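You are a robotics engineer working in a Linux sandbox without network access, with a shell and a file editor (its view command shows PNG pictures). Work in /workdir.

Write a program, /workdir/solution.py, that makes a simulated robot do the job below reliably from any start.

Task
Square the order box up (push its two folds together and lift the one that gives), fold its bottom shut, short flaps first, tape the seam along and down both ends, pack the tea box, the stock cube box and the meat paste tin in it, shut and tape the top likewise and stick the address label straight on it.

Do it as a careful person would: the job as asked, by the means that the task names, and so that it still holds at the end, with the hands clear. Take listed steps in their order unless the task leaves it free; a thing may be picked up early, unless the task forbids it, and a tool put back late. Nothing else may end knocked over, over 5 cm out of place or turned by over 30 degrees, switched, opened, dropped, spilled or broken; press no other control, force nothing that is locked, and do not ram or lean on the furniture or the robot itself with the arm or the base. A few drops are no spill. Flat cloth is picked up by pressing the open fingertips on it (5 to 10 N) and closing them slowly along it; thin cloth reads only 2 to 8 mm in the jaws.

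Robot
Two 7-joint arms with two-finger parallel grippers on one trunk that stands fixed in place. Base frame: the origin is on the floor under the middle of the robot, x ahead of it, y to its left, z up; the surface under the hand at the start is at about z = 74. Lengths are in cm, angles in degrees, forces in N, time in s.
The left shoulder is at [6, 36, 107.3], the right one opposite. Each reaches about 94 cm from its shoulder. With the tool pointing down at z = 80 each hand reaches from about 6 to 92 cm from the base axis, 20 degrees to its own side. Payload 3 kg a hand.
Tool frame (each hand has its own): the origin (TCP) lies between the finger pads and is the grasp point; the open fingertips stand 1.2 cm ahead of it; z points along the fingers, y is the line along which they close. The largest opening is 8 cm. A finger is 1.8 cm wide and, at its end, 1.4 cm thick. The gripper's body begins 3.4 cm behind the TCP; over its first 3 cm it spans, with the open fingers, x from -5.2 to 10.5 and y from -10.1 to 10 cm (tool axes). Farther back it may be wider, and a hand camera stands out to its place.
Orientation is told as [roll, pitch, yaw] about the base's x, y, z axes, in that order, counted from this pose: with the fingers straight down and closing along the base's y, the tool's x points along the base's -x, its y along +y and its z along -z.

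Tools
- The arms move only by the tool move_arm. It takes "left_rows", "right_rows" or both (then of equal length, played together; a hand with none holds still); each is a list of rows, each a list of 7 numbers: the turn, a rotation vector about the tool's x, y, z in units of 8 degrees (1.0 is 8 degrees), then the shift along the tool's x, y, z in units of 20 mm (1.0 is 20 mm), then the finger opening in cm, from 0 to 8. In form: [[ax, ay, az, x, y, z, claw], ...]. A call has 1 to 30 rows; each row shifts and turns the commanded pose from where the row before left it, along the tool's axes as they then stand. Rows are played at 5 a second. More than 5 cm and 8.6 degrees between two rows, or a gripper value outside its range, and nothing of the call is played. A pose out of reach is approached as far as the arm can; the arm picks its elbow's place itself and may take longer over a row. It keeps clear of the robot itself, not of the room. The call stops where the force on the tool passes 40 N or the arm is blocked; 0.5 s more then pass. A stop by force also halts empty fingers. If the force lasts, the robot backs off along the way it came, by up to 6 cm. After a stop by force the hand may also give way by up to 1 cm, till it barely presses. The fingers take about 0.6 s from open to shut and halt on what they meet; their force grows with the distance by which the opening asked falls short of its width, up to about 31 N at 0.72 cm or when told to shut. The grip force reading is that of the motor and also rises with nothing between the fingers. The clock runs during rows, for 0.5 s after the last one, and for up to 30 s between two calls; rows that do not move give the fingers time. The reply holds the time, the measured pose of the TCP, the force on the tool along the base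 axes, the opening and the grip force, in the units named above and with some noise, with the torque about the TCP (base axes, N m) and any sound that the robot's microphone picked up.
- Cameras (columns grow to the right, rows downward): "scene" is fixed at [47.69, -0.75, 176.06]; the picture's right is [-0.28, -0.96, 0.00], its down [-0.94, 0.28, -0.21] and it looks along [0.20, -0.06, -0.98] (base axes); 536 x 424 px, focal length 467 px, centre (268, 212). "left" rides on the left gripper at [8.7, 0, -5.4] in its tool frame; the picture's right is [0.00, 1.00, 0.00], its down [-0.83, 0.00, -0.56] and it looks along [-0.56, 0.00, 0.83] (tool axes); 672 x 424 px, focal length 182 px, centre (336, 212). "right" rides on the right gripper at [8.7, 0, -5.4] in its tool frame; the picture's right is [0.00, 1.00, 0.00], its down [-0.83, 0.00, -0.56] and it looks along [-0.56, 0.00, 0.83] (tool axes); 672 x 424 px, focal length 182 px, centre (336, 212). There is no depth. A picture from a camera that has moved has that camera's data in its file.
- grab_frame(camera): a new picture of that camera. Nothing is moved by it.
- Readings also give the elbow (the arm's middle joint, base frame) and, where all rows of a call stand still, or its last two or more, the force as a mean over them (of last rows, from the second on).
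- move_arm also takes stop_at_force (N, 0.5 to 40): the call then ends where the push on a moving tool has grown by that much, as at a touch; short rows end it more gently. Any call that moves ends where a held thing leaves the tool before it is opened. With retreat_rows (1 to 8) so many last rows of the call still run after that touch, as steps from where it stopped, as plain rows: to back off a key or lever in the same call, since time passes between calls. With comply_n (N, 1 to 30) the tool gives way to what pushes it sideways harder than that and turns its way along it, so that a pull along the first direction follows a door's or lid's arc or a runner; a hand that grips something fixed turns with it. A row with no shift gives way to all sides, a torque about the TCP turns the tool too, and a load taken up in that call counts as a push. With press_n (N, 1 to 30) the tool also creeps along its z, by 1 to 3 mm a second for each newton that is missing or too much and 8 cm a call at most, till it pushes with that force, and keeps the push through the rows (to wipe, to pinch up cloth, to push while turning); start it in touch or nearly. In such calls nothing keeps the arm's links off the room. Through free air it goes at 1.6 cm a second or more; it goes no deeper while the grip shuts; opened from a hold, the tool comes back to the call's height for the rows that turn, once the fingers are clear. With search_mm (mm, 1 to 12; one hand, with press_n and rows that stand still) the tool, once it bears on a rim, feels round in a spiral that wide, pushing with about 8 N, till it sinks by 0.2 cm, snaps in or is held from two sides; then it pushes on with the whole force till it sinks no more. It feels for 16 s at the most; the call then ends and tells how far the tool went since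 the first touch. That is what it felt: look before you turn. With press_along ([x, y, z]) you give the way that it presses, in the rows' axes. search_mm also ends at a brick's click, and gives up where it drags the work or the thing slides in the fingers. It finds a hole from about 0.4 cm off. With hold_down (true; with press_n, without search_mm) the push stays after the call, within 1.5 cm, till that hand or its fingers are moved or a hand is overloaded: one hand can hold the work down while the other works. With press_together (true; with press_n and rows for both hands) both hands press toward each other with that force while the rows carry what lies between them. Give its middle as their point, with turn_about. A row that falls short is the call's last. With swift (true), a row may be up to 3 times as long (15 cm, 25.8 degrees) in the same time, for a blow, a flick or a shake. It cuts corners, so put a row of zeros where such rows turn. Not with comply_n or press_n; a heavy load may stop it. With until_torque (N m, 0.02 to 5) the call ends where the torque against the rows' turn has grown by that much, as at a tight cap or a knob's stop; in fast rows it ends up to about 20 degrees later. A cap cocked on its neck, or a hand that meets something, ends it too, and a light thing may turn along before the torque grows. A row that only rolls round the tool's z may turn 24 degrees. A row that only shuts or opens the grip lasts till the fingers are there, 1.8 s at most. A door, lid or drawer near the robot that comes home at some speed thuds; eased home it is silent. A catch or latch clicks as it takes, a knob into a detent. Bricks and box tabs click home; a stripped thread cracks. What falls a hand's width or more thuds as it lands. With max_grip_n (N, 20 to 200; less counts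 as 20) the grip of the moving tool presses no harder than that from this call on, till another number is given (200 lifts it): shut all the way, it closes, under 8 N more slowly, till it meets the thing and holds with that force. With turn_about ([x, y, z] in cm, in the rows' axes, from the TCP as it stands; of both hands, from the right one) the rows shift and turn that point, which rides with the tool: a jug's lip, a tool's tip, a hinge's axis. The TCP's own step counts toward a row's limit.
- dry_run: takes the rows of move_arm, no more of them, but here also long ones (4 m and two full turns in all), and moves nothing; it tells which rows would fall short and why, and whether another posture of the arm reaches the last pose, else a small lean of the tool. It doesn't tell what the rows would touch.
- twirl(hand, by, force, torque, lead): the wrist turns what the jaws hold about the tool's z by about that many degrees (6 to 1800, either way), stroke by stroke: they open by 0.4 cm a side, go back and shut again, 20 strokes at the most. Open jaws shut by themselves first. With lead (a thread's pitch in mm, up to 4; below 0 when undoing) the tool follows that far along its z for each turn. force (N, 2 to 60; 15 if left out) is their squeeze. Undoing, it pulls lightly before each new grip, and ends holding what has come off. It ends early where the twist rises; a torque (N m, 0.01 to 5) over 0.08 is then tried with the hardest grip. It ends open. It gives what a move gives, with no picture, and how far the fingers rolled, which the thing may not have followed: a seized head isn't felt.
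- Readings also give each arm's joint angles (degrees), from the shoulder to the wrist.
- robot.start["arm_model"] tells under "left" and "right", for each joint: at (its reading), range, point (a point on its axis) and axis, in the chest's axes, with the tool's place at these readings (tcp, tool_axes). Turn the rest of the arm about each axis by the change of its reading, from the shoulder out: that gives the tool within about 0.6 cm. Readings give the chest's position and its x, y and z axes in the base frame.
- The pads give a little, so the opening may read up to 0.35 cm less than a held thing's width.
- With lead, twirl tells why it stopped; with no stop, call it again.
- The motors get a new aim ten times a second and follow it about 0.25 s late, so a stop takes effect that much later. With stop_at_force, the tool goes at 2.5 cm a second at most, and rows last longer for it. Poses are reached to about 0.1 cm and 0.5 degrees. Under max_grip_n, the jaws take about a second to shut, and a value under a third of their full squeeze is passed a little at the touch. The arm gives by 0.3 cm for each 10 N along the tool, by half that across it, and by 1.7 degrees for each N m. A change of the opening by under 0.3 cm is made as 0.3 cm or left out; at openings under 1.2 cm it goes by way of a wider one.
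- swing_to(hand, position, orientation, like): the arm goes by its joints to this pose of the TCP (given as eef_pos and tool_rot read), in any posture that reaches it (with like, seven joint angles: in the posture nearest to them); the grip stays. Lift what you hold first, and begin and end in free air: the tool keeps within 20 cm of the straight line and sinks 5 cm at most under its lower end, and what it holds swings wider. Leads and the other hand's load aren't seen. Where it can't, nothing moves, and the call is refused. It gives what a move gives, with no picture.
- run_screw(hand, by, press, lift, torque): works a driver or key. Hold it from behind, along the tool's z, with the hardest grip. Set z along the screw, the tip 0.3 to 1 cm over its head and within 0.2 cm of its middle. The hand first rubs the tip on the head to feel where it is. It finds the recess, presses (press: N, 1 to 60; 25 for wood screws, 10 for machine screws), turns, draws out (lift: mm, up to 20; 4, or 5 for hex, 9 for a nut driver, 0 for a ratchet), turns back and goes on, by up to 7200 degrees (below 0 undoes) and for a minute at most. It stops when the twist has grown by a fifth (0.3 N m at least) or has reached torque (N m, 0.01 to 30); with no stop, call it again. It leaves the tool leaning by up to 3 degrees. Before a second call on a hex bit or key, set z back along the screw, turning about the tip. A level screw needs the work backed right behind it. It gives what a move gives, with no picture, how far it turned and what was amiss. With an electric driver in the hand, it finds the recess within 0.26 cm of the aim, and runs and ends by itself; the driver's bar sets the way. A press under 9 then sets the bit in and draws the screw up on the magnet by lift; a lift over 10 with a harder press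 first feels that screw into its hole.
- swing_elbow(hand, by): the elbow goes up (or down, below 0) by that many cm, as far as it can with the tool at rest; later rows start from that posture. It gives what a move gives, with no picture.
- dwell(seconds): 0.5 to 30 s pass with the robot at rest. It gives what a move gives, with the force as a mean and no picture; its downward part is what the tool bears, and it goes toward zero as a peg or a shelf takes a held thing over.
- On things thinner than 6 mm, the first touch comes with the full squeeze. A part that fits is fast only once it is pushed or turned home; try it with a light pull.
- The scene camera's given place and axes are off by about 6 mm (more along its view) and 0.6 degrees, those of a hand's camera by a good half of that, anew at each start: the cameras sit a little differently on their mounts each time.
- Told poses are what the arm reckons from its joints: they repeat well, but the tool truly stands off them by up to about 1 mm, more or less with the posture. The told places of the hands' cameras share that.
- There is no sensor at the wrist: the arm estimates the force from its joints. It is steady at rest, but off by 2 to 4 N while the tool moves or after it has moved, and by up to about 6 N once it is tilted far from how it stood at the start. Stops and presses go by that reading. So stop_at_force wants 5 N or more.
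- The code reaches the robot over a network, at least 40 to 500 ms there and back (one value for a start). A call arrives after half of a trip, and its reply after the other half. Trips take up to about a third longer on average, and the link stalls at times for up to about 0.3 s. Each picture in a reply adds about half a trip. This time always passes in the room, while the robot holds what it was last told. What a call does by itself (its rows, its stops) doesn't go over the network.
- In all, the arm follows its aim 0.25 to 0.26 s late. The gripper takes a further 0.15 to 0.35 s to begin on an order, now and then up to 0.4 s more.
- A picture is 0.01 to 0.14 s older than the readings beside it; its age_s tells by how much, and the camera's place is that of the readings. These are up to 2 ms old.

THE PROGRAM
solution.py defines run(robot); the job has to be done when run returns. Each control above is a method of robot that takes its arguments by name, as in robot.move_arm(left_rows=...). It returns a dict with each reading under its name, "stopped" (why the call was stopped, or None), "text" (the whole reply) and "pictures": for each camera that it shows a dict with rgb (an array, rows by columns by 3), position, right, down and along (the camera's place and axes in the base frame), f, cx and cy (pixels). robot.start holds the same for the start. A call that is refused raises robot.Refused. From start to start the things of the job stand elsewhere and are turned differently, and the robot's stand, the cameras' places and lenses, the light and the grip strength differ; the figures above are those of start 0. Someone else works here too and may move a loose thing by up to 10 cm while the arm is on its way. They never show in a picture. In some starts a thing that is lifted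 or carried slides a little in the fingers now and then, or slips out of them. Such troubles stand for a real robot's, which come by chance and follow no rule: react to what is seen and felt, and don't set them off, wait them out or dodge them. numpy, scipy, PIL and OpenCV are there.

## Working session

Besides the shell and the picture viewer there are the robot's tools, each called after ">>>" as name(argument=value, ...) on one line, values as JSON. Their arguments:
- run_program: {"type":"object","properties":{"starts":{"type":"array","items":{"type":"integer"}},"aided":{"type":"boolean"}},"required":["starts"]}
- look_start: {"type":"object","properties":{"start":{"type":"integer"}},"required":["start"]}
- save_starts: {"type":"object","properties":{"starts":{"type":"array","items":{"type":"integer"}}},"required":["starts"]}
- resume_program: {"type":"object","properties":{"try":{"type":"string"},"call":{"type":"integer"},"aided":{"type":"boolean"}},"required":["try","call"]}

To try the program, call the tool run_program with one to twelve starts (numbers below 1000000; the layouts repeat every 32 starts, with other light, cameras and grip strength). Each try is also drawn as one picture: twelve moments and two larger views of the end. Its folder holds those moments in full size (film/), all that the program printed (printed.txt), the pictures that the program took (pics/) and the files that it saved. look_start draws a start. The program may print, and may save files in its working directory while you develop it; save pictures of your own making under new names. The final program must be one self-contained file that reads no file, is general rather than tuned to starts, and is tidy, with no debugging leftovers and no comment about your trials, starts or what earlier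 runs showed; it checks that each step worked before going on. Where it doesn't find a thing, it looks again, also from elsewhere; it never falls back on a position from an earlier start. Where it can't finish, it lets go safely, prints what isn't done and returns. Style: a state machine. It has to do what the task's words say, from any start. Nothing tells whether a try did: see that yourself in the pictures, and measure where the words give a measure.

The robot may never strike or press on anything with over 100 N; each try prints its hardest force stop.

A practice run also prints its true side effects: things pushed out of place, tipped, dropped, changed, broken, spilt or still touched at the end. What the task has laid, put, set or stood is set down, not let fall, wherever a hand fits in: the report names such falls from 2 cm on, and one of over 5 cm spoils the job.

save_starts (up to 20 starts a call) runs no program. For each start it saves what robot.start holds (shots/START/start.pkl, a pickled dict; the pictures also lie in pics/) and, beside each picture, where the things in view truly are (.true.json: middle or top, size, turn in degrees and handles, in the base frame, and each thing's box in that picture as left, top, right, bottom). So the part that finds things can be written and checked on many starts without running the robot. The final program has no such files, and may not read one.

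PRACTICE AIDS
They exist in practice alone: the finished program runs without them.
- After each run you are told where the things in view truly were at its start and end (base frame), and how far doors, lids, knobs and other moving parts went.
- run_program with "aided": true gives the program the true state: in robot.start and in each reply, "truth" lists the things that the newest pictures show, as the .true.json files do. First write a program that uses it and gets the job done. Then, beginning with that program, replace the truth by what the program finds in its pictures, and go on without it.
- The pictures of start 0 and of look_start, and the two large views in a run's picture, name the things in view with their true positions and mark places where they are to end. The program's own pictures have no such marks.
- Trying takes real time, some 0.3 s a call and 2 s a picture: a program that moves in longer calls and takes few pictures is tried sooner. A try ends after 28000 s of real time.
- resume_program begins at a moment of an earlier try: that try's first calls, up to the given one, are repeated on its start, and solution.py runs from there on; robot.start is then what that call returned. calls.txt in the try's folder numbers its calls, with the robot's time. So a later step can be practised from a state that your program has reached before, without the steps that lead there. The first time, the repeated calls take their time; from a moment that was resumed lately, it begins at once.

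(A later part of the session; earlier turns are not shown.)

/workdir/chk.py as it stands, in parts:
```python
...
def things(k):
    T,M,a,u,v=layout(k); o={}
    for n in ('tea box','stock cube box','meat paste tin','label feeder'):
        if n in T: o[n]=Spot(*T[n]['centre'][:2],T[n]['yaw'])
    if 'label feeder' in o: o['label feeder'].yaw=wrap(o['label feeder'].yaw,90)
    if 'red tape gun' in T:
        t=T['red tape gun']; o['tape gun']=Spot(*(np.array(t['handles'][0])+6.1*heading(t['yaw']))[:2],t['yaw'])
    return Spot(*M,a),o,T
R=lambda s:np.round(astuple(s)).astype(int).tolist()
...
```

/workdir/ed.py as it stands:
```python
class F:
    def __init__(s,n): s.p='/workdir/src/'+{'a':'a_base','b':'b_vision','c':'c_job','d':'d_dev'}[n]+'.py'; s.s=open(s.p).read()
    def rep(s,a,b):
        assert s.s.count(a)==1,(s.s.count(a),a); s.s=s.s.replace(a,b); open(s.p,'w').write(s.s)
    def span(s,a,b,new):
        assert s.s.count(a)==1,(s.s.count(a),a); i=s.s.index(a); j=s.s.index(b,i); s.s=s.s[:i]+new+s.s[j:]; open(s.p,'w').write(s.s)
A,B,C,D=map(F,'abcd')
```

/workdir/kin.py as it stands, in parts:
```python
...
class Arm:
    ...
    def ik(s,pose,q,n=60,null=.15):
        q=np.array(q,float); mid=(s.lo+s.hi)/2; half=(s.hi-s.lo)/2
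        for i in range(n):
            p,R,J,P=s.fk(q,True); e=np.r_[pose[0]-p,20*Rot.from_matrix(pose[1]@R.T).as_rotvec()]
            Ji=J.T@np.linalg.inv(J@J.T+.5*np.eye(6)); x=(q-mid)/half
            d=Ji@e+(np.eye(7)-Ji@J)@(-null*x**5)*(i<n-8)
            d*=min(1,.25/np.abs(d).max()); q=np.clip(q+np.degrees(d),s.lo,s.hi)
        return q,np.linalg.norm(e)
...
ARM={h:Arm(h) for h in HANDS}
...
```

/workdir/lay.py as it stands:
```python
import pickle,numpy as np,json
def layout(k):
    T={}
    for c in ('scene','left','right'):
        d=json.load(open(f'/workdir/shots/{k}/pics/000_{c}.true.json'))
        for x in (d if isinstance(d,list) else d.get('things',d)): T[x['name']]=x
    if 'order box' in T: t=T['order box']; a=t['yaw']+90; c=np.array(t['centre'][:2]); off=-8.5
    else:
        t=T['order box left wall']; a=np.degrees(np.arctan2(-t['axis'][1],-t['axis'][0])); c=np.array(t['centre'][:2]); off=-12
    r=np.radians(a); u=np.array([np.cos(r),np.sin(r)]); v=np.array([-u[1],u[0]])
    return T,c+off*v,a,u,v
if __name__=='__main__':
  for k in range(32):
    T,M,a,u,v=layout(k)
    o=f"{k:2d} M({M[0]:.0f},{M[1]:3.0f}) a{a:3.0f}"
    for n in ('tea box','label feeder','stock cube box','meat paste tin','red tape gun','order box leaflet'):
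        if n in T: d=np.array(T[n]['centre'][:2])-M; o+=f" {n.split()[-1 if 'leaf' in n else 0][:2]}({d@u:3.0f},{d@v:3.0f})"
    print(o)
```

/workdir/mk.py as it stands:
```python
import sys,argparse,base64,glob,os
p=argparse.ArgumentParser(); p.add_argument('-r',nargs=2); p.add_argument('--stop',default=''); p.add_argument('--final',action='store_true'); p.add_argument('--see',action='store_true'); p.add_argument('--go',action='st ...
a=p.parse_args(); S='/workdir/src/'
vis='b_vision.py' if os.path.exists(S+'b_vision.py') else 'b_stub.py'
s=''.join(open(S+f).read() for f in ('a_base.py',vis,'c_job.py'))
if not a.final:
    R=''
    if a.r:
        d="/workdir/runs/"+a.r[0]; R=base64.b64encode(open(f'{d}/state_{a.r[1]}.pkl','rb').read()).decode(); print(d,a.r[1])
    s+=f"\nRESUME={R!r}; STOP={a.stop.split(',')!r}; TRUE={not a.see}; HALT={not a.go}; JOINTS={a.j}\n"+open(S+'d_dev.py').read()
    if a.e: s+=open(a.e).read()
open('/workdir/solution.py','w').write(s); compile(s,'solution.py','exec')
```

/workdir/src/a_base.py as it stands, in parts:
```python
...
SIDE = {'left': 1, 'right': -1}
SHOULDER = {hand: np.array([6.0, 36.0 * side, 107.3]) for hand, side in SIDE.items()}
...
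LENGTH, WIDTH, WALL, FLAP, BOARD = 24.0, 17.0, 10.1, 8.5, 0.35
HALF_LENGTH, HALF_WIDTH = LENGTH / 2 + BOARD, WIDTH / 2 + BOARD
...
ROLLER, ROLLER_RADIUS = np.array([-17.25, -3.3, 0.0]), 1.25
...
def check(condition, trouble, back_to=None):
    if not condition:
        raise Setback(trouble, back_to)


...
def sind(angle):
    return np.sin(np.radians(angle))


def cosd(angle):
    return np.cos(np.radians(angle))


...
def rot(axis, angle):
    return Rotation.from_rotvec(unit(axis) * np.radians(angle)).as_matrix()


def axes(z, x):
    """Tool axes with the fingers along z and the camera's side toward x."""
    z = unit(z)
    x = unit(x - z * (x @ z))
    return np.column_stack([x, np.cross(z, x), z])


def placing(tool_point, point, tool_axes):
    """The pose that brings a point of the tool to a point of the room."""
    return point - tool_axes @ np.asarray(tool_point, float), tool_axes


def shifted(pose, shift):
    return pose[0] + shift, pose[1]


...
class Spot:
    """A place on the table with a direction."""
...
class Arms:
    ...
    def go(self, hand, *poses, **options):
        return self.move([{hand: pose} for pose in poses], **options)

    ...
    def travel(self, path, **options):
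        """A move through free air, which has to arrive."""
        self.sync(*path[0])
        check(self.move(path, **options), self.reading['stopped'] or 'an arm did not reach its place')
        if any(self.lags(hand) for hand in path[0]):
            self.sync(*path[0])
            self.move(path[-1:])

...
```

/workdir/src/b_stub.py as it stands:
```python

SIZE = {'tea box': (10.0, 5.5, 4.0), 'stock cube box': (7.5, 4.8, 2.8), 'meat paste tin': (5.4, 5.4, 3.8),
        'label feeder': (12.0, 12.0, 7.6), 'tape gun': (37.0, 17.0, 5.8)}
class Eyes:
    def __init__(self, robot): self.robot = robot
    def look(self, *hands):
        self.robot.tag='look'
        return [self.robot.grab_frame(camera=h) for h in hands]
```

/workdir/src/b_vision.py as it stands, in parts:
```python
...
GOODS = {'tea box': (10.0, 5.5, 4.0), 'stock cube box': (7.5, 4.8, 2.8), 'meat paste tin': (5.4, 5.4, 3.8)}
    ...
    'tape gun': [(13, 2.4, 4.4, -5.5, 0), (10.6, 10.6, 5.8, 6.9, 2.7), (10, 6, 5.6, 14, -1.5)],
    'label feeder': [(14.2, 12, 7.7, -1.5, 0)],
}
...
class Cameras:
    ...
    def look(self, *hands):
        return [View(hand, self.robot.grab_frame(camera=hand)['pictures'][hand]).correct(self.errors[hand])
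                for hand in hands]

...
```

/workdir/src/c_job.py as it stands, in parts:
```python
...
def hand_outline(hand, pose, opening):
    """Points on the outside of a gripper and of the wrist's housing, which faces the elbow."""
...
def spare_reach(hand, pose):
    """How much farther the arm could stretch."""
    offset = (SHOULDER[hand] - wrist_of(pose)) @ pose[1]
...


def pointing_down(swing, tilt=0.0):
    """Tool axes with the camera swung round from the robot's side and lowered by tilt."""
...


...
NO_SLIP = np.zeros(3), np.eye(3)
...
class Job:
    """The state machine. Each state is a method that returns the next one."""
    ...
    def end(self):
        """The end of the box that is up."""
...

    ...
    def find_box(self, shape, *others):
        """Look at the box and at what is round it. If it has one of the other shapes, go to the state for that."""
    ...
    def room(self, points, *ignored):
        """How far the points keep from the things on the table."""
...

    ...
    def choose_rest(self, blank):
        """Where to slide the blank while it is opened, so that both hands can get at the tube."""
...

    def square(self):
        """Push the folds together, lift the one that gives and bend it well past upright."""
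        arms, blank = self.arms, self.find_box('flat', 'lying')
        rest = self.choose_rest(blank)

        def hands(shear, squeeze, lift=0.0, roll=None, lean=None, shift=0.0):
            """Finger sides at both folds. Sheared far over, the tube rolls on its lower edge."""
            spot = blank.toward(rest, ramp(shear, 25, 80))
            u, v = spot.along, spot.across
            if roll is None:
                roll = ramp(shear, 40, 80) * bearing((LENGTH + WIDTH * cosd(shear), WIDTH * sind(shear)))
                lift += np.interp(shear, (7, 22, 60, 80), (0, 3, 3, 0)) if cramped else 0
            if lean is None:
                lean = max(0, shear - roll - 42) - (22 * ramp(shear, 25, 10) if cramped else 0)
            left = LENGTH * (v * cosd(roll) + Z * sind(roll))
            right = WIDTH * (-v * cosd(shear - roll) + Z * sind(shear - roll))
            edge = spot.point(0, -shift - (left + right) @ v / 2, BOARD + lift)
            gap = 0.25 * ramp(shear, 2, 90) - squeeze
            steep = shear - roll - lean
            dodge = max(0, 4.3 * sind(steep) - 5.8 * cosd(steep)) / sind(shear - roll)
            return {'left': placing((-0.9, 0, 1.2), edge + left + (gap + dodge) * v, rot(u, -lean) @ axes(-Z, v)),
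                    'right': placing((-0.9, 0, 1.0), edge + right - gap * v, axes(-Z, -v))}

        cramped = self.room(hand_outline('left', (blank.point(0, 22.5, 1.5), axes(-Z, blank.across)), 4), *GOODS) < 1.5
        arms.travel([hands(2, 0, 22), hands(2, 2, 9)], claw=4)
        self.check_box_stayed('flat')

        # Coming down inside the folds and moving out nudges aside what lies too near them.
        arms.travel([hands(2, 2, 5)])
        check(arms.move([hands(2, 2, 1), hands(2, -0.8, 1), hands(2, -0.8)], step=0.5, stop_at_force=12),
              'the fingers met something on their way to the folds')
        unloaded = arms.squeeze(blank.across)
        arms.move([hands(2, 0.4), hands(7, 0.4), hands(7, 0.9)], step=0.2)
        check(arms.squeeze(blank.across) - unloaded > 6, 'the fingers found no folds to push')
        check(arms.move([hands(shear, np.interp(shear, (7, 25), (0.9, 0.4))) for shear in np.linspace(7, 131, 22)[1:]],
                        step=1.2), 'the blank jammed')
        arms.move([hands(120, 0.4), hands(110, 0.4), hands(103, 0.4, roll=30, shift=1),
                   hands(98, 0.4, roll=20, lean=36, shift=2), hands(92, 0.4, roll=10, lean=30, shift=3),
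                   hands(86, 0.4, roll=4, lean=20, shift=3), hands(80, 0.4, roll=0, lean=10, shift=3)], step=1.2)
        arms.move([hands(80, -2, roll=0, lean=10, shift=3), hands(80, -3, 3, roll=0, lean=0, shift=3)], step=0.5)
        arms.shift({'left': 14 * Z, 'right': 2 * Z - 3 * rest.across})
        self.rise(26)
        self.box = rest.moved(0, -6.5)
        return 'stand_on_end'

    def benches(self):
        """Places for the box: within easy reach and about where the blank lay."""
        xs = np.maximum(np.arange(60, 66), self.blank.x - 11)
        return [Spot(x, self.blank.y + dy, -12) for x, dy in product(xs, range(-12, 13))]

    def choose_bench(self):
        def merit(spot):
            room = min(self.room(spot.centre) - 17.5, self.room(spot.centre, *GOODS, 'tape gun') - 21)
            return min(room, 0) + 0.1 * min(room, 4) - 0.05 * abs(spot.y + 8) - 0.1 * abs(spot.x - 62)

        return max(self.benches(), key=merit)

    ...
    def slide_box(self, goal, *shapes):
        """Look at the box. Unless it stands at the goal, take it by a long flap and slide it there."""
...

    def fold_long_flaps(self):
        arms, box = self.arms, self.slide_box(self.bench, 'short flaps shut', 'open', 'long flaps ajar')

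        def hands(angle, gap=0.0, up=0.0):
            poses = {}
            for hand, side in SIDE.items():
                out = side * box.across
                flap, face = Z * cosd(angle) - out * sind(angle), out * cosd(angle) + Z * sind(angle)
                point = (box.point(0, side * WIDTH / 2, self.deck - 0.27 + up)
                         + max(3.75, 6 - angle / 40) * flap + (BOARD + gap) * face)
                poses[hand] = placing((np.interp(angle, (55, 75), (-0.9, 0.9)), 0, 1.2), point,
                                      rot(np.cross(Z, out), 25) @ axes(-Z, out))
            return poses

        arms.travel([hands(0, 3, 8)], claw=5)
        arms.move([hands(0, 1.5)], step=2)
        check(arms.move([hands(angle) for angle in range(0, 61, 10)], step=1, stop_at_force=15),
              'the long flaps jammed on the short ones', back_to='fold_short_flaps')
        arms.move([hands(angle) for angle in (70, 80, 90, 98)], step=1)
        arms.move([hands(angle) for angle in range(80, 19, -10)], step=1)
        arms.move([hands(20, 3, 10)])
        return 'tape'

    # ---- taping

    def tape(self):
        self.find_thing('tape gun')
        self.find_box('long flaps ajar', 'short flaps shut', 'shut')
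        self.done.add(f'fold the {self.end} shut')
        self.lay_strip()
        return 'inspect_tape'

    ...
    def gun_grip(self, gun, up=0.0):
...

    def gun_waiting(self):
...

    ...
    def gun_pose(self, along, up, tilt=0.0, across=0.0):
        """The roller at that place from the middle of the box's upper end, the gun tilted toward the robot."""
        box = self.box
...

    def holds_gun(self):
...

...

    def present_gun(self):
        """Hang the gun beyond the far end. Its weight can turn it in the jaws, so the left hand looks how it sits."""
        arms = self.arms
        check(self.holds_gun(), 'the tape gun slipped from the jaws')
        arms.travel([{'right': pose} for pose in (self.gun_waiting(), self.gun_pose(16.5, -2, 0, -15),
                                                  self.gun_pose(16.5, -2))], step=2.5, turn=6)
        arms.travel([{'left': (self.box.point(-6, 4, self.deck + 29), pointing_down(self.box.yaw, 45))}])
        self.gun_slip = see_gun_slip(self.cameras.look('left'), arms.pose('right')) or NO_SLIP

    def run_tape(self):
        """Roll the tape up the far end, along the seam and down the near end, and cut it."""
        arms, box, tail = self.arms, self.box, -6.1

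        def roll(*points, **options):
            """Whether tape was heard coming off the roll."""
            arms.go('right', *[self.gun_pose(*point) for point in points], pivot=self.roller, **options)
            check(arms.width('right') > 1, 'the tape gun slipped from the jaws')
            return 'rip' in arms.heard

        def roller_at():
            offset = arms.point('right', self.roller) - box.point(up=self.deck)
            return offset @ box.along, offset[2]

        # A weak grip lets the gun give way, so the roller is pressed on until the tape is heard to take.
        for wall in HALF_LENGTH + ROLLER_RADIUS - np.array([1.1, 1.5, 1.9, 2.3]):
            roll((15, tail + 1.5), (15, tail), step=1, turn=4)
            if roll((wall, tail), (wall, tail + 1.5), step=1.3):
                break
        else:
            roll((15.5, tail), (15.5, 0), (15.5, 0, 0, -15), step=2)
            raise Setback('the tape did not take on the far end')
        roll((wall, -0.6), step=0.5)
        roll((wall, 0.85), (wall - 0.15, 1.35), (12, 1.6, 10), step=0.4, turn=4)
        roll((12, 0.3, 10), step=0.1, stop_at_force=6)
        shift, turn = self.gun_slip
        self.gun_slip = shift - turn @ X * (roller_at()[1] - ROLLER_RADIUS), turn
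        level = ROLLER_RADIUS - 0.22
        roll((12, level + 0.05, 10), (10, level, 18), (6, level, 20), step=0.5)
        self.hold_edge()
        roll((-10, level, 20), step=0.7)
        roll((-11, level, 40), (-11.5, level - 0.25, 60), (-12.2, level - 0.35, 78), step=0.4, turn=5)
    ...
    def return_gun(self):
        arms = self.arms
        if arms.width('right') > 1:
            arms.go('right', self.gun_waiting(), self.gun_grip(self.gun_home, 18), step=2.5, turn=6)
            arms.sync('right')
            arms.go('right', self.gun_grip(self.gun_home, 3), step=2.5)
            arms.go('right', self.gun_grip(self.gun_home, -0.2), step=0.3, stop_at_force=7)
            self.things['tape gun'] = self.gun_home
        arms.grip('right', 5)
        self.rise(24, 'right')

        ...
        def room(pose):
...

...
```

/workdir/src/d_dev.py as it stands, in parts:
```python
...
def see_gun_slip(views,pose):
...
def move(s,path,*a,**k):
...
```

```bash
cd /workdir; cat > k7.py <<'E'
import kin
from kin import ARM
for f in ('a_base','b_vision','c_job'): exec(open(f'src/{f}.py').read())
j=Job.__new__(Job); A=ARM['right']
def marg(box,sl,up,T):
    j.upright=up; j.box=box; j.gun_slip=(np.zeros(3),rot(Y,sl)); L=1.03
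    pts=[(16.5,-2),(12.5,-6.1),(6,L,20),(-10,L,20),(-11,L,40),(-11.5,L,60),(-12.2,L,T),(-14,-0.9,T),(-14,-6.1,T),(-14,-6.1,41),(-19,-6.1,41),(-19,0,41),(-19,0,10,-24)]
    q=[5,45,11,79,98,64,53]; o=[]
    for p in pts:
        P=j.gun_pose(*p); q,e=A.ik(P,q,14,null=.05); o.append(f'{q[3]:.0f}/{e:.0f}/{spare_reach("right",P):.0f}')
    return ' '.join(o[4:])
for b in ((62.4,-13.7,-12),(62,-21,-12),(65,-21,-12),(65,-21,-22),(62,-8,-12)):
    for up in (0,1): print(b,up,marg(Spot(*b),0,up,78))
E
python k7.py; python - <<'E'
from chk import *
for k in range(32):
    b,th,T=things(k); L=T.get('order box leaflet')
    print(k,R(b)[:2],L and (np.round(L['centre'][:2]).astype(int).tolist(),L['yaw']),end='; ')
E
```

```text
(62.4, -13.7, -12) 0 159/0/45 167/0/49 172/0/51 174/0/52 170/0/50 164/0/47 171/0/51 172/0/52 159/0/45
(62.4, -13.7, -12) 1 158/0/44 165/0/48 167/0/49 167/0/49 161/0/46 160/0/45 167/0/49 171/0/51 158/0/45
(62, -21, -12) 0 162/0/46 171/0/52 174/2/54 174/4/55 173/0/53 166/0/49 174/1/54 174/2/54 150/0/40
(62, -21, -12) 1 161/0/46 168/0/50 170/0/51 170/0/51 164/0/48 162/0/47 170/0/51 174/0/53 150/0/40
(65, -21, -12) 0 156/0/43 165/0/49 170/0/51 172/0/52 169/0/50 161/0/46 170/0/51 171/0/51 147/0/38
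(65, -21, -12) 1 155/0/43 162/0/47 165/0/48 166/0/49 160/0/46 157/0/44 165/0/48 169/0/51 147/0/38
(65, -21, -22) 0 159/0/45 167/0/49 171/0/50 172/0/51 169/0/49 163/0/47 170/0/50 170/0/51 163/0/47
(65, -21, -22) 1 158/0/44 164/0/47 166/0/48 167/0/48 161/0/45 160/0/45 166/0/48 170/0/50 162/0/47
(62, -8, -12) 0 156/0/43 163/0/47 167/0/48 169/0/49 166/0/47 160/0/45 167/0/48 167/0/48 165/0/48
(62, -8, -12) 1 155/0/42 161/0/45 163/0/46 163/0/46 158/0/43 157/0/43 163/0/46 166/0/48 164/0/48
0 [66, -11] None; 1 [73, -5] None; 2 [68, -4] None; 3 [60, -14] None; 4 [62, -17] None; 5 [72, -5] None; 6 [63, 1] ([95, -6], -84.0); 7 [71, -17] None; 8 [74, -19] None; 9 [69, -2] None; 10 [64, -9] None; 11 [63, -12] None; 12 [57, -21] None; 13 [68, 1] None; 14 [66, 5] None; 15 [74, -4] None; 16 [73, -22] None; 17 [61, -22] None; 18 [68, -11] None; 19 [74, -9] None; 20 [68, -20] None; 21 [68, -4] None; 22 [66, -9] None; 23 [67, -20] None; 24 [62, -3] None; 25 [64, -14] None; 26 [64, -4] None; 27 [66, -10] None; 28 [68, -12] None; 29 [72, -11] None; 30 [60, -9] None; 31 [64, 2] None; 
```

```bash
cd /workdir; python - <<'E'
from ed import *
# squaring
B.rep("'label feeder': [(14.2, 12, 7.7, -1.5, 0)],","'label feeder': [(11.2, 12, 7.7, 0, 0), (3.2, 7.8, 7.7, -7, 0)],")
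C.rep("""    def square(self):
        \"\"\"Push the folds together, lift the one that gives and bend it well past upright.\"\"\"
        arms, blank = self.arms, self.find_box('flat', 'lying')
        rest = self.choose_rest(blank)
""","""    def choose_hold(self, blank):
        \"\"\"Where along the folds to push, and whether the left hand has to lean in to keep off the feeder.\"\"\"
        for hold in (0, -2):
            pose = blank.point(hold, 22.5, 1.5), axes(-Z, blank.across)
            cramped = self.room(hand_outline('left', pose, 4), *GOODS) < 1.5
            if not cramped and spare_reach('left', pose) > 6:
                break
        return hold, cramped

    def square(self):
        \"\"\"Push the folds together, lift the one that gives and bend it well past upright.\"\"\"
        arms, blank = self.arms, self.find_box('flat', 'lying')
        rest, (hold, cramped) = self.choose_rest(blank), self.choose_hold(blank)
""")
C.rep("edge = spot.point(0, -shift - (left + right) @ v / 2, BOARD + lift)","edge = spot.point(hold, -shift - (left + right) @ v / 2, BOARD + lift)")
C.rep("""        cramped = self.room(hand_outline('left', (blank.point(0, 22.5, 1.5), axes(-Z, blank.across)), 4), *GOODS) < 1.5
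        arms.travel([hands(2, 0, 22), hands(2, 2, 9)], claw=4)""","""        arms.travel([hands(2, 0, 22), hands(2, 2, 9)], claw=4 + hold / 2)""")
C.rep("""                        step=1.2), 'the blank jammed')""","""                        step=0.8), 'the blank jammed')""")
# benches
C.span("    def benches(self):","    def choose_bench","""    def benches(self):
        \"\"\"Places for the box: about where the blank lay, and far enough out for the right arm to tape its near end.\"\"\"
        xs = np.maximum(np.arange(60, 68), self.blank.x - 11)
        spots = [Spot(x, self.blank.y + dy, -12) for x, dy in product(xs, range(-12, 13))]
        return [spot for spot in spots if np.linalg.norm((spot.centre - SHOULDER['right'])[:2]) > 61.5]

""")
# long flaps
C.span("    def fold_long_flaps(self):","    # ---- taping","""    def on_long_flap(self, hand, angle, gap=0.0, up=0.0, lean=25, along=0.0):
        \"\"\"The fingertips against the outside of the long flap on the hand's own side.\"\"\"
        out = SIDE[hand] * self.box.across
        flap, face = Z * cosd(angle) - out * sind(angle), out * cosd(angle) + Z * sind(angle)
        point = (self.box.point(along, SIDE[hand] * WIDTH / 2, self.deck - 0.27 + up)
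                 + max(3.75, 6 - angle / 40) * flap + (BOARD + gap) * face)
        return placing((np.interp(angle + lean, (80, 100), (-0.9, 0.9)), 0, 1.2), point,
                       rot(np.cross(Z, out), lean) @ axes(-Z, out))

    def fold_long_flaps(self):
        arms = self.arms
        self.slide_box(self.bench, 'short flaps shut', 'open', 'long flaps ajar')

        def hands(angle, gap=0.0, up=0.0):
            return {hand: self.on_long_flap(hand, angle, gap, up) for hand in SIDE}

        arms.travel([hands(0, 3, 8)], claw=5)
        arms.move([hands(0, 1.5)], step=2)
        if not arms.move([hands(angle) for angle in range(0, 61, 10)], step=1, stop_at_force=15):
            arms.move([hands(0, 1.5), hands(0, 3, 10)], step=2)
            self.fold_over_short_flaps()
        arms.move([hands(angle) for angle in (70, 80, 90, 98)], step=1)
        arms.move([hands(angle) for angle in range(80, 19, -10)], step=1)
        arms.move([hands(20, 3, 10)])
        return 'tape'

    def fold_over_short_flaps(self):
        \"\"\"A short flap that stands proud blocks the long ones. One hand holds both down while the other starts a long one.\"\"\"
        arms, box = self.arms, self.box

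        def holding(up, across=-2.2):
            return placing((0.9, 0, 1.2), box.point(0, across, self.deck + up),
                           rot(box.along, -35) @ axes(-Z, -box.across))

        def right(*angles, gap=0.0, up=0.0):
            return [self.on_long_flap('right', angle, gap, up, np.interp(angle, (45, 80), (62, 25)),
                                      np.interp(angle, (45, 80), (-4, 0))) for angle in angles]

        def left(*angles, gap=0.0, up=0.0):
            return [self.on_long_flap('left', angle, gap, up) for angle in angles]

        arms.travel([{'right': pose} for pose in right(0, gap=4, up=8) + right(0, gap=2)])
        arms.travel([{'left': (holding(16)[0], axes(-Z, -box.along))}, {'left': holding(12)}], claw=8)
        check(arms.go('left', holding(-0.3), step=0.5, stop_at_force=12), 'the short flaps would not go down')
        check(arms.go('right', *right(0, 10, 20, 30, 40), step=0.5, stop_at_force=15), 'the right long flap jammed')
        arms.go('left', holding(4, -1.2), holding(12, -1.2), step=2)
        arms.travel([{'left': pose} for pose in [(holding(16, 8)[0], axes(-Z, -box.along)), *left(0, gap=3, up=10)]], claw=5)
        check(arms.go('right', *right(50, 60, 70, 80, 88), step=0.5, stop_at_force=20), 'the right long flap jammed')
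        arms.go('left', *left(0, gap=1.5), step=2)
        check(arms.go('left', *left(*range(0, 71, 10)), step=1, stop_at_force=15), 'the left long flap jammed')

""")
# tape
C.rep("""            if roll((wall, tail), (wall, tail + 1.5), step=1.3):
                break""","""            if roll((wall, tail), (wall, -0.6), step=0.4):
                break""")
C.rep("""        roll((wall, -0.6), step=0.5)
""","")
C.rep("""            roll((15.5, tail), (15.5, 0), (15.5, 0, 0, -15), step=2)""","""            roll((15.5, 0), (15.5, 0, 0, -15), step=2)""")
C.rep("""            roll((15, tail + 1.5), (15, tail), step=1, turn=4)""","""            roll((15, -1), (15, tail), step=1.5, turn=4)""")
C.rep("""        for wall in HALF_LENGTH + ROLLER_RADIUS - np.array([1.1, 1.5, 1.9, 2.3]):""","""        for wall in HALF_LENGTH + ROLLER_RADIUS - np.array([1.1, 1.7, 2.3]):""")
C.span("    def present_gun(self):","    def run_tape(self):","""    def present_gun(self):
        \"\"\"Hang the gun beyond the far end. Its weight can turn it in the jaws, so the left hand looks how it sits.\"\"\"
        arms = self.arms
        check(self.holds_gun(), 'the tape gun slipped from the jaws')
        arms.travel([{'right': self.gun_waiting()}], step=2.5, turn=6)
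        for last in (False, True):
            arms.travel([{'right': self.gun_pose(16.5, -2, 0, -15)}, {'right': self.gun_pose(16.5, -2)}], step=2.5, turn=6)
            arms.travel([{'left': (self.box.point(-6, 4, self.deck + 29), pointing_down(self.box.yaw, 45))}])
            self.gun_slip = see_gun_slip(self.cameras.look('left'), arms.pose('right')) or NO_SLIP
            if last or self.gun_slip[1][0, 2] < sind(6):
                return
            self.straighten_gun()

    def straighten_gun(self):
        \"\"\"Hang the gun over the box, where the left fingertips push its roll back into line with the jaws.\"\"\"
        arms, box, shift = self.arms, self.box, self.gun_slip[0]
        hanging = box.point(8, 0, self.deck + 27), axes(box.across, Z)

        def pushing(gap):
            return placing((0, 0, 1.2), hanging[0] + hanging[1] @ (shift + (-9, 1, 2.5 + gap)), axes(-box.across, Z))

        arms.travel([{'left': (pushing(22)[0] + 6 * Z, axes(-Z, -box.along))}, {'left': pushing(16)}], claw=1)
        arms.travel([{'right': shifted(hanging, 11 * box.along)}, {'right': hanging}], step=2.5)
        arms.go('left', pushing(5), step=2.5)
        arms.go('left', pushing(0), step=0.5, stop_at_force=10)
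        arms.travel([{'left': pushing(16)}, {'left': (pushing(22)[0] + 6 * Z, axes(-Z, -box.along))}])
        arms.travel([{'right': shifted(hanging, 11 * box.along)}], step=2.5)
        self.gun_slip = shift, np.eye(3)

""")
C.rep("self.gun_grip(self.gun_home, 3), step=2.5)","self.gun_grip(self.gun_home, 1.5), step=1.5)")
E
python - <<'E'
s=open('/workdir/src/c_job.py').read()
a="""        for last in (False, True):
            arms.travel([{'right': self.gun_pose(16.5, -2, 0, -15)}, {'right': self.gun_pose(16.5, -2)}], step=2.5, turn=6)
"""
b="""        arms.travel([{'right': self.gun_pose(16.5, -2, 0, -15)}], step=2.5, turn=6)
        for last in (False, True):
            arms.travel([{'right': self.gun_pose(16.5, -2)}], step=2.5, turn=6)
"""
assert a in s; s=s.replace(a,b)
a="""        arms.travel([{'right': self.gun_waiting()}], step=2.5, turn=6)
        arms.travel([{'right': self.gun_pose(16.5, -2, 0, -15)}], step=2.5, turn=6)
"""
b="""        arms.travel([{'right': self.gun_waiting()}, {'right': self.gun_pose(16.5, -2, 0, -15)}], step=2.5, turn=6)
"""
assert a in s; s=s.replace(a,b); open('/workdir/src/c_job.py','w').write(s)
E
python mk.py -r 067_start6 310 --stop tape -j
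```

```text
/workdir/runs/067_start6 310
```

>>> resume_program(try="067_start6", call=310, aided=true)

```text
start 6: the program ran to its end; ended at 588 s after 20 calls; force stops 0; side effects: order box back top is still touched; order box right top is still touched; picture: runs/071_start6/film.png
truly, at the start (base frame, cm): tea box middle [52.8, 44.2, 76.0], turned -25.0 degrees; order box inside top [59.4, 9.5, 82.8], turned -94.0 degrees; stock cube box middle [62.1, -28.2, 75.4], turned 156.0 degrees; meat paste tin middle [53.3, -22.1, 75.9], turned -85.0 degrees; address label middle [72.5, 41.3, 81.5], turned -117.0 degrees; order box back top flap middle [71.9, -8.4, 75.2], turned to 0.0 degrees (shut 90.0, open 0.0); order box back wall middle [62.6, -7.7, 75.2], turned to 178.0 degrees (shut 90.0, open 0.0); order box right top flap middle [71.3, -11.9, 74.5], turned to -0.0 degrees (shut 90.0, open 0.0); order box right wall middle [62.3, -11.3, 74.5], turned to 2.0 degrees (shut 90.0, open 0.0); order box back bottom flap middle [53.2, -7.0, 75.2], turned to 0.0 degrees (shut 90.0, open 0.0); order box right bottom flap middle [53.3, -10.6, 74.5], turned to -0.0 degrees (shut 90.0, open 0.0); order box left bottom flap middle [55.1, 13.4, 74.9], turned to 0.0 degrees (shut 90.0, open 0.0); order box leaflet middle [94.9, -5.9, 87.3], turned -84.0 degrees; order box left wall middle [64.1, 12.7, 74.9], turned to 2.0 degrees (shut 90.0, open 0.0); order box front bottom flap middle [54.5, 9.9, 74.2], turned to 0.0 degrees (shut 90.0, open 0.0); label feeder middle [74.8, 40.1, 77.7], turned -117.0 degrees
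truly, at the end (base frame, cm): order box middle [60.0, -17.1, 79.2], turned 167.0 degrees; tea box middle [63.1, -11.9, 76.6], turned -103.0 degrees; address label middle [72.5, 41.3, 81.5], turned -117.0 degrees; order box front top flap middle [60.2, -16.5, 88.6], turned to 7.8 degrees (shut 90.0, open 0.0); order box left top flap middle [69.5, -10.4, 83.3], turned to 98.5 degrees (shut 90.0, open 0.0); order box right top flap middle [54.2, -6.7, 84.2], turned to 86.6 degrees (shut 90.0, open 0.0); order box back top flap middle [63.6, -0.1, 88.6], turned to 0.0 degrees (shut 90.0, open 0.0); order box back wall middle [63.6, -0.1, 79.2], turned to 91.4 degrees (shut 90.0, open 0.0); order box front bottom flap middle [61.0, -12.9, 74.2], turned to 90.1 degrees (shut 90.0, open 0.0); order box left bottom flap middle [69.5, -10.4, 74.6], turned to 89.8 degrees (shut 90.0, open 0.0); order box right wall middle [50.0, -5.8, 79.2], turned to 88.6 degrees (shut 90.0, open 0.0); order box leaflet middle [94.9, -5.9, 87.3], turned -84.0 degrees; red tape gun middle [72.6, -43.4, 76.9], turned 4.0 degrees
truly, parts that move: order box back top flap turns from 90 (shut) to 0 (open) degrees: 0 at the start, 0 to 6.8 on the way, 0 at the end; order box back wall turns from 90 (shut) to 0 (open) degrees: 178 at the start, 91.4 to 178 on the way, 91.4 at the end; order box right top flap turns from 90 (shut) to 0 (open) degrees: -0 at the start, -0 to 137.3 on the way, 86.6 at the end; order box right wall turns from 90 (shut) to 0 (open) degrees: 2 at the start, 2 to 88.6 on the way, 88.6 at the end; order box back bottom flap turns from 90 (shut) to 0 (open) degrees: 0 at the start, 0 to 90.4 on the way, 90.1 at the end; order box right bottom flap turns from 90 (shut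) to 0 (open) degrees: -0 at the start, -0 to 95.2 on the way, 89.9 at the end; order box left bottom flap turns from 90 (shut) to 0 (open) degrees: 0 at the start, 0 to 91.4 on the way, 89.8 at the end; order box left wall turns from 90 (shut) to 0 (open) degrees: 2 at the start, 2 to 88.6 on the way, 88.6 at the end
SETBACK fold_long_flaps the short flaps would not go down
```

```bash
cd /workdir; d=$(ls -d runs/*_start6 | tail -1); sed -n '/^== fold_long/,$p' $d/log.txt | tail -24 | cut -c1-260
```

```text
== fold_long_flaps call 310 t546
311 t549 l[49.0,14.2,38.9] F[1,0,-4] w7.97[-0.1,-20.1,0.2] q[-9,-28,35,139,10,46,20] r[49.1,-29.7,39.0] F[0,0,2] w7.99[0.2,-20.1,-0.1] q[3,-33,6,148,1,45,8]  
   things tape[0.88,0.98]err[-0.0,0.2,0.3] label[0.79,0.71]err[-0.3,0.4,89.4]
   BOX p0 short flaps shut -> short flaps shut[61.6,-7.2,-35.6] [0.73,0.92][0.76,0.8][0.5,0.46] err[0.1,0.5,1.6] bbf90 fbf90 lbf90 ltf99 lw88 rbf90 rtf81 ([56.2, -14.7, 79.2], 143.0, 90)
314 t553 r[56.5,-14.3,24.9] F[0,3,1] w5.00[-0.2,0.1,-35.7] q[1,6,23,124,-3,50,61]  
315 t554 r[56.4,-14.3,16.8] F[-2,2,2] w5.00[-0.2,0.2,-35.7] q[2,14,21,127,-8,40,65]  
316 t556 r[56.5,-14.3,16.8] F[-3,1,2] w0.34 g22[-0.3,0.1,-35.7] q[2,15,21,127,-8,40,65]  
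317 t559 r[60.1,-16.6,16.8] F[-1,1,0] w0.34 g22[-0.3,0.3,-12.3] q[-2,19,22,121,-11,42,39]  
318 t561 r[60.1,-16.6,16.8] F[-1,1,0] w4.05[-0.3,0.3,-12.3] q[-2,19,22,121,-11,42,39]  
319 t562 r[60.1,-16.5,24.8] F[0,2,1] w4.05[-0.2,0.0,-12.2] q[-3,11,24,118,-6,52,36]  
320 t563 r[57.6,-15.2,28.8] F[1,2,0] w4.05[-0.1,0.3,-28.3] q[-1,4,24,120,-2,56,52]  
321 t565 l[49.0,14.0,39.0] F[1,0,-3] w7.97[0.0,-20.0,0.2] q[-9,-28,35,139,10,46,21] r[48.9,-30.0,39.0] F[-1,3,0] w7.99[0.0,-20.2,0.2] q[0,-34,8,148,3,45,6]  
   things tape[0.98,1.0]err[0.0,0.1,0.1] label[0.79,0.74]err[-0.3,0.5,89.5]
   BOX p2 short flaps shut -> short flaps shut[61.9,-8.2,-13.1] [0.92,0.72][0.84,0.71][0.6,0.49] err[0.2,-0.0,-0.7] bbf90 fbf90 lbf90 ltf99 lw88 rbf90 rtf81 ([60.2, -16.7, 79.2], 168.0, 90)
324 t569 l[64.9,4.7,25.2] F[2,-1,1] w4.96[0.1,-24.8,-103.1] q[0,25,25,102,18,52,-90] r[59.0,-21.0,25.1] F[-2,1,3] w5.00[-0.1,-25.3,76.8] q[25,3,-13,130,37,42,-92]  
325 t571 l[64.5,3.2,17.1] F[0,-2,-1] w4.96[0.1,-24.8,-102.8] q[3,33,25,104,17,43,-91] r[59.4,-19.6,17.1] F[-2,1,2] w5.00[-0.1,-25.3,76.6] q[24,13,-10,130,48,34,-101]  
326 t573 l[64.0,0.5,16.4] F[3,4,0] w4.96[-0.1,-24.9,-103.1] q[5,35,25,102,16,42,-89] r[60.2,-16.7,16.5] F[-2,-3,3] w5.00[0.1,-25.1,76.6] q[25,16,-8,127,48,33,-99] TOUCH 
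327 t576 l[64.8,4.5,27.1] F[2,-2,-1] w4.96[0.0,-24.9,-103.0] q[0,24,27,101,17,54,-89] r[58.9,-20.8,27.0] F[-2,2,1] w5.00[-0.1,-24.9,77.1] q[23,1,-12,130,34,43,-90]  
328 t577 r[55.3,-19.2,16.2] F[-1,0,3] w5.00[-0.4,-62.2,77.0] q[18,14,-13,137,93,60,-147]  
329 t583 l[61.8,-8.9,23.2] F[2,-1,0] w7.97[-0.2,34.9,76.8] q[27,31,7,95,40,49,84]  
330 t588 l[61.9,-9.0,12.2] F[0,1,0] w7.95[-0.6,34.1,76.8] q[27,41,8,95,43,40,77] TOUCH 
SETBACK the short flaps would not go down
END bbf90 fbf90 ftf8 lbf90 ltf98 lw89 rbf90 rtf87 ([60.0, -17.1, 79.2], 167.0, 90)
```

```bash
cd /workdir; ls; wc -l src/*.py
```

```text
c_job_old.py
cal.py
cal2.py
chk.py
chk2.py
col.py
crop.py
data.py
e.py
e_square.py
ed.py
ev.py
ev1.py
ev2.py
ev3.py
ev4.py
ev5.py
goods.py
inhand.py
k1.py
k2.py
k3.py
k4.py
k5.py
k6.py
k7.py
kin.py
lay.py
lib0.py
lib1.py
mk.py
mont.py
pics
pl.sh
runs
shots
solution.py
src
st1.py
start0
tab.py
tab2.py
v
vis.py
wall.py
zoom.py
  249 src/a_base.py
    8 src/b_stub.py
  338 src/b_vision.py
  874 src/c_job.py
  158 src/d_dev.py
 1627 total
```

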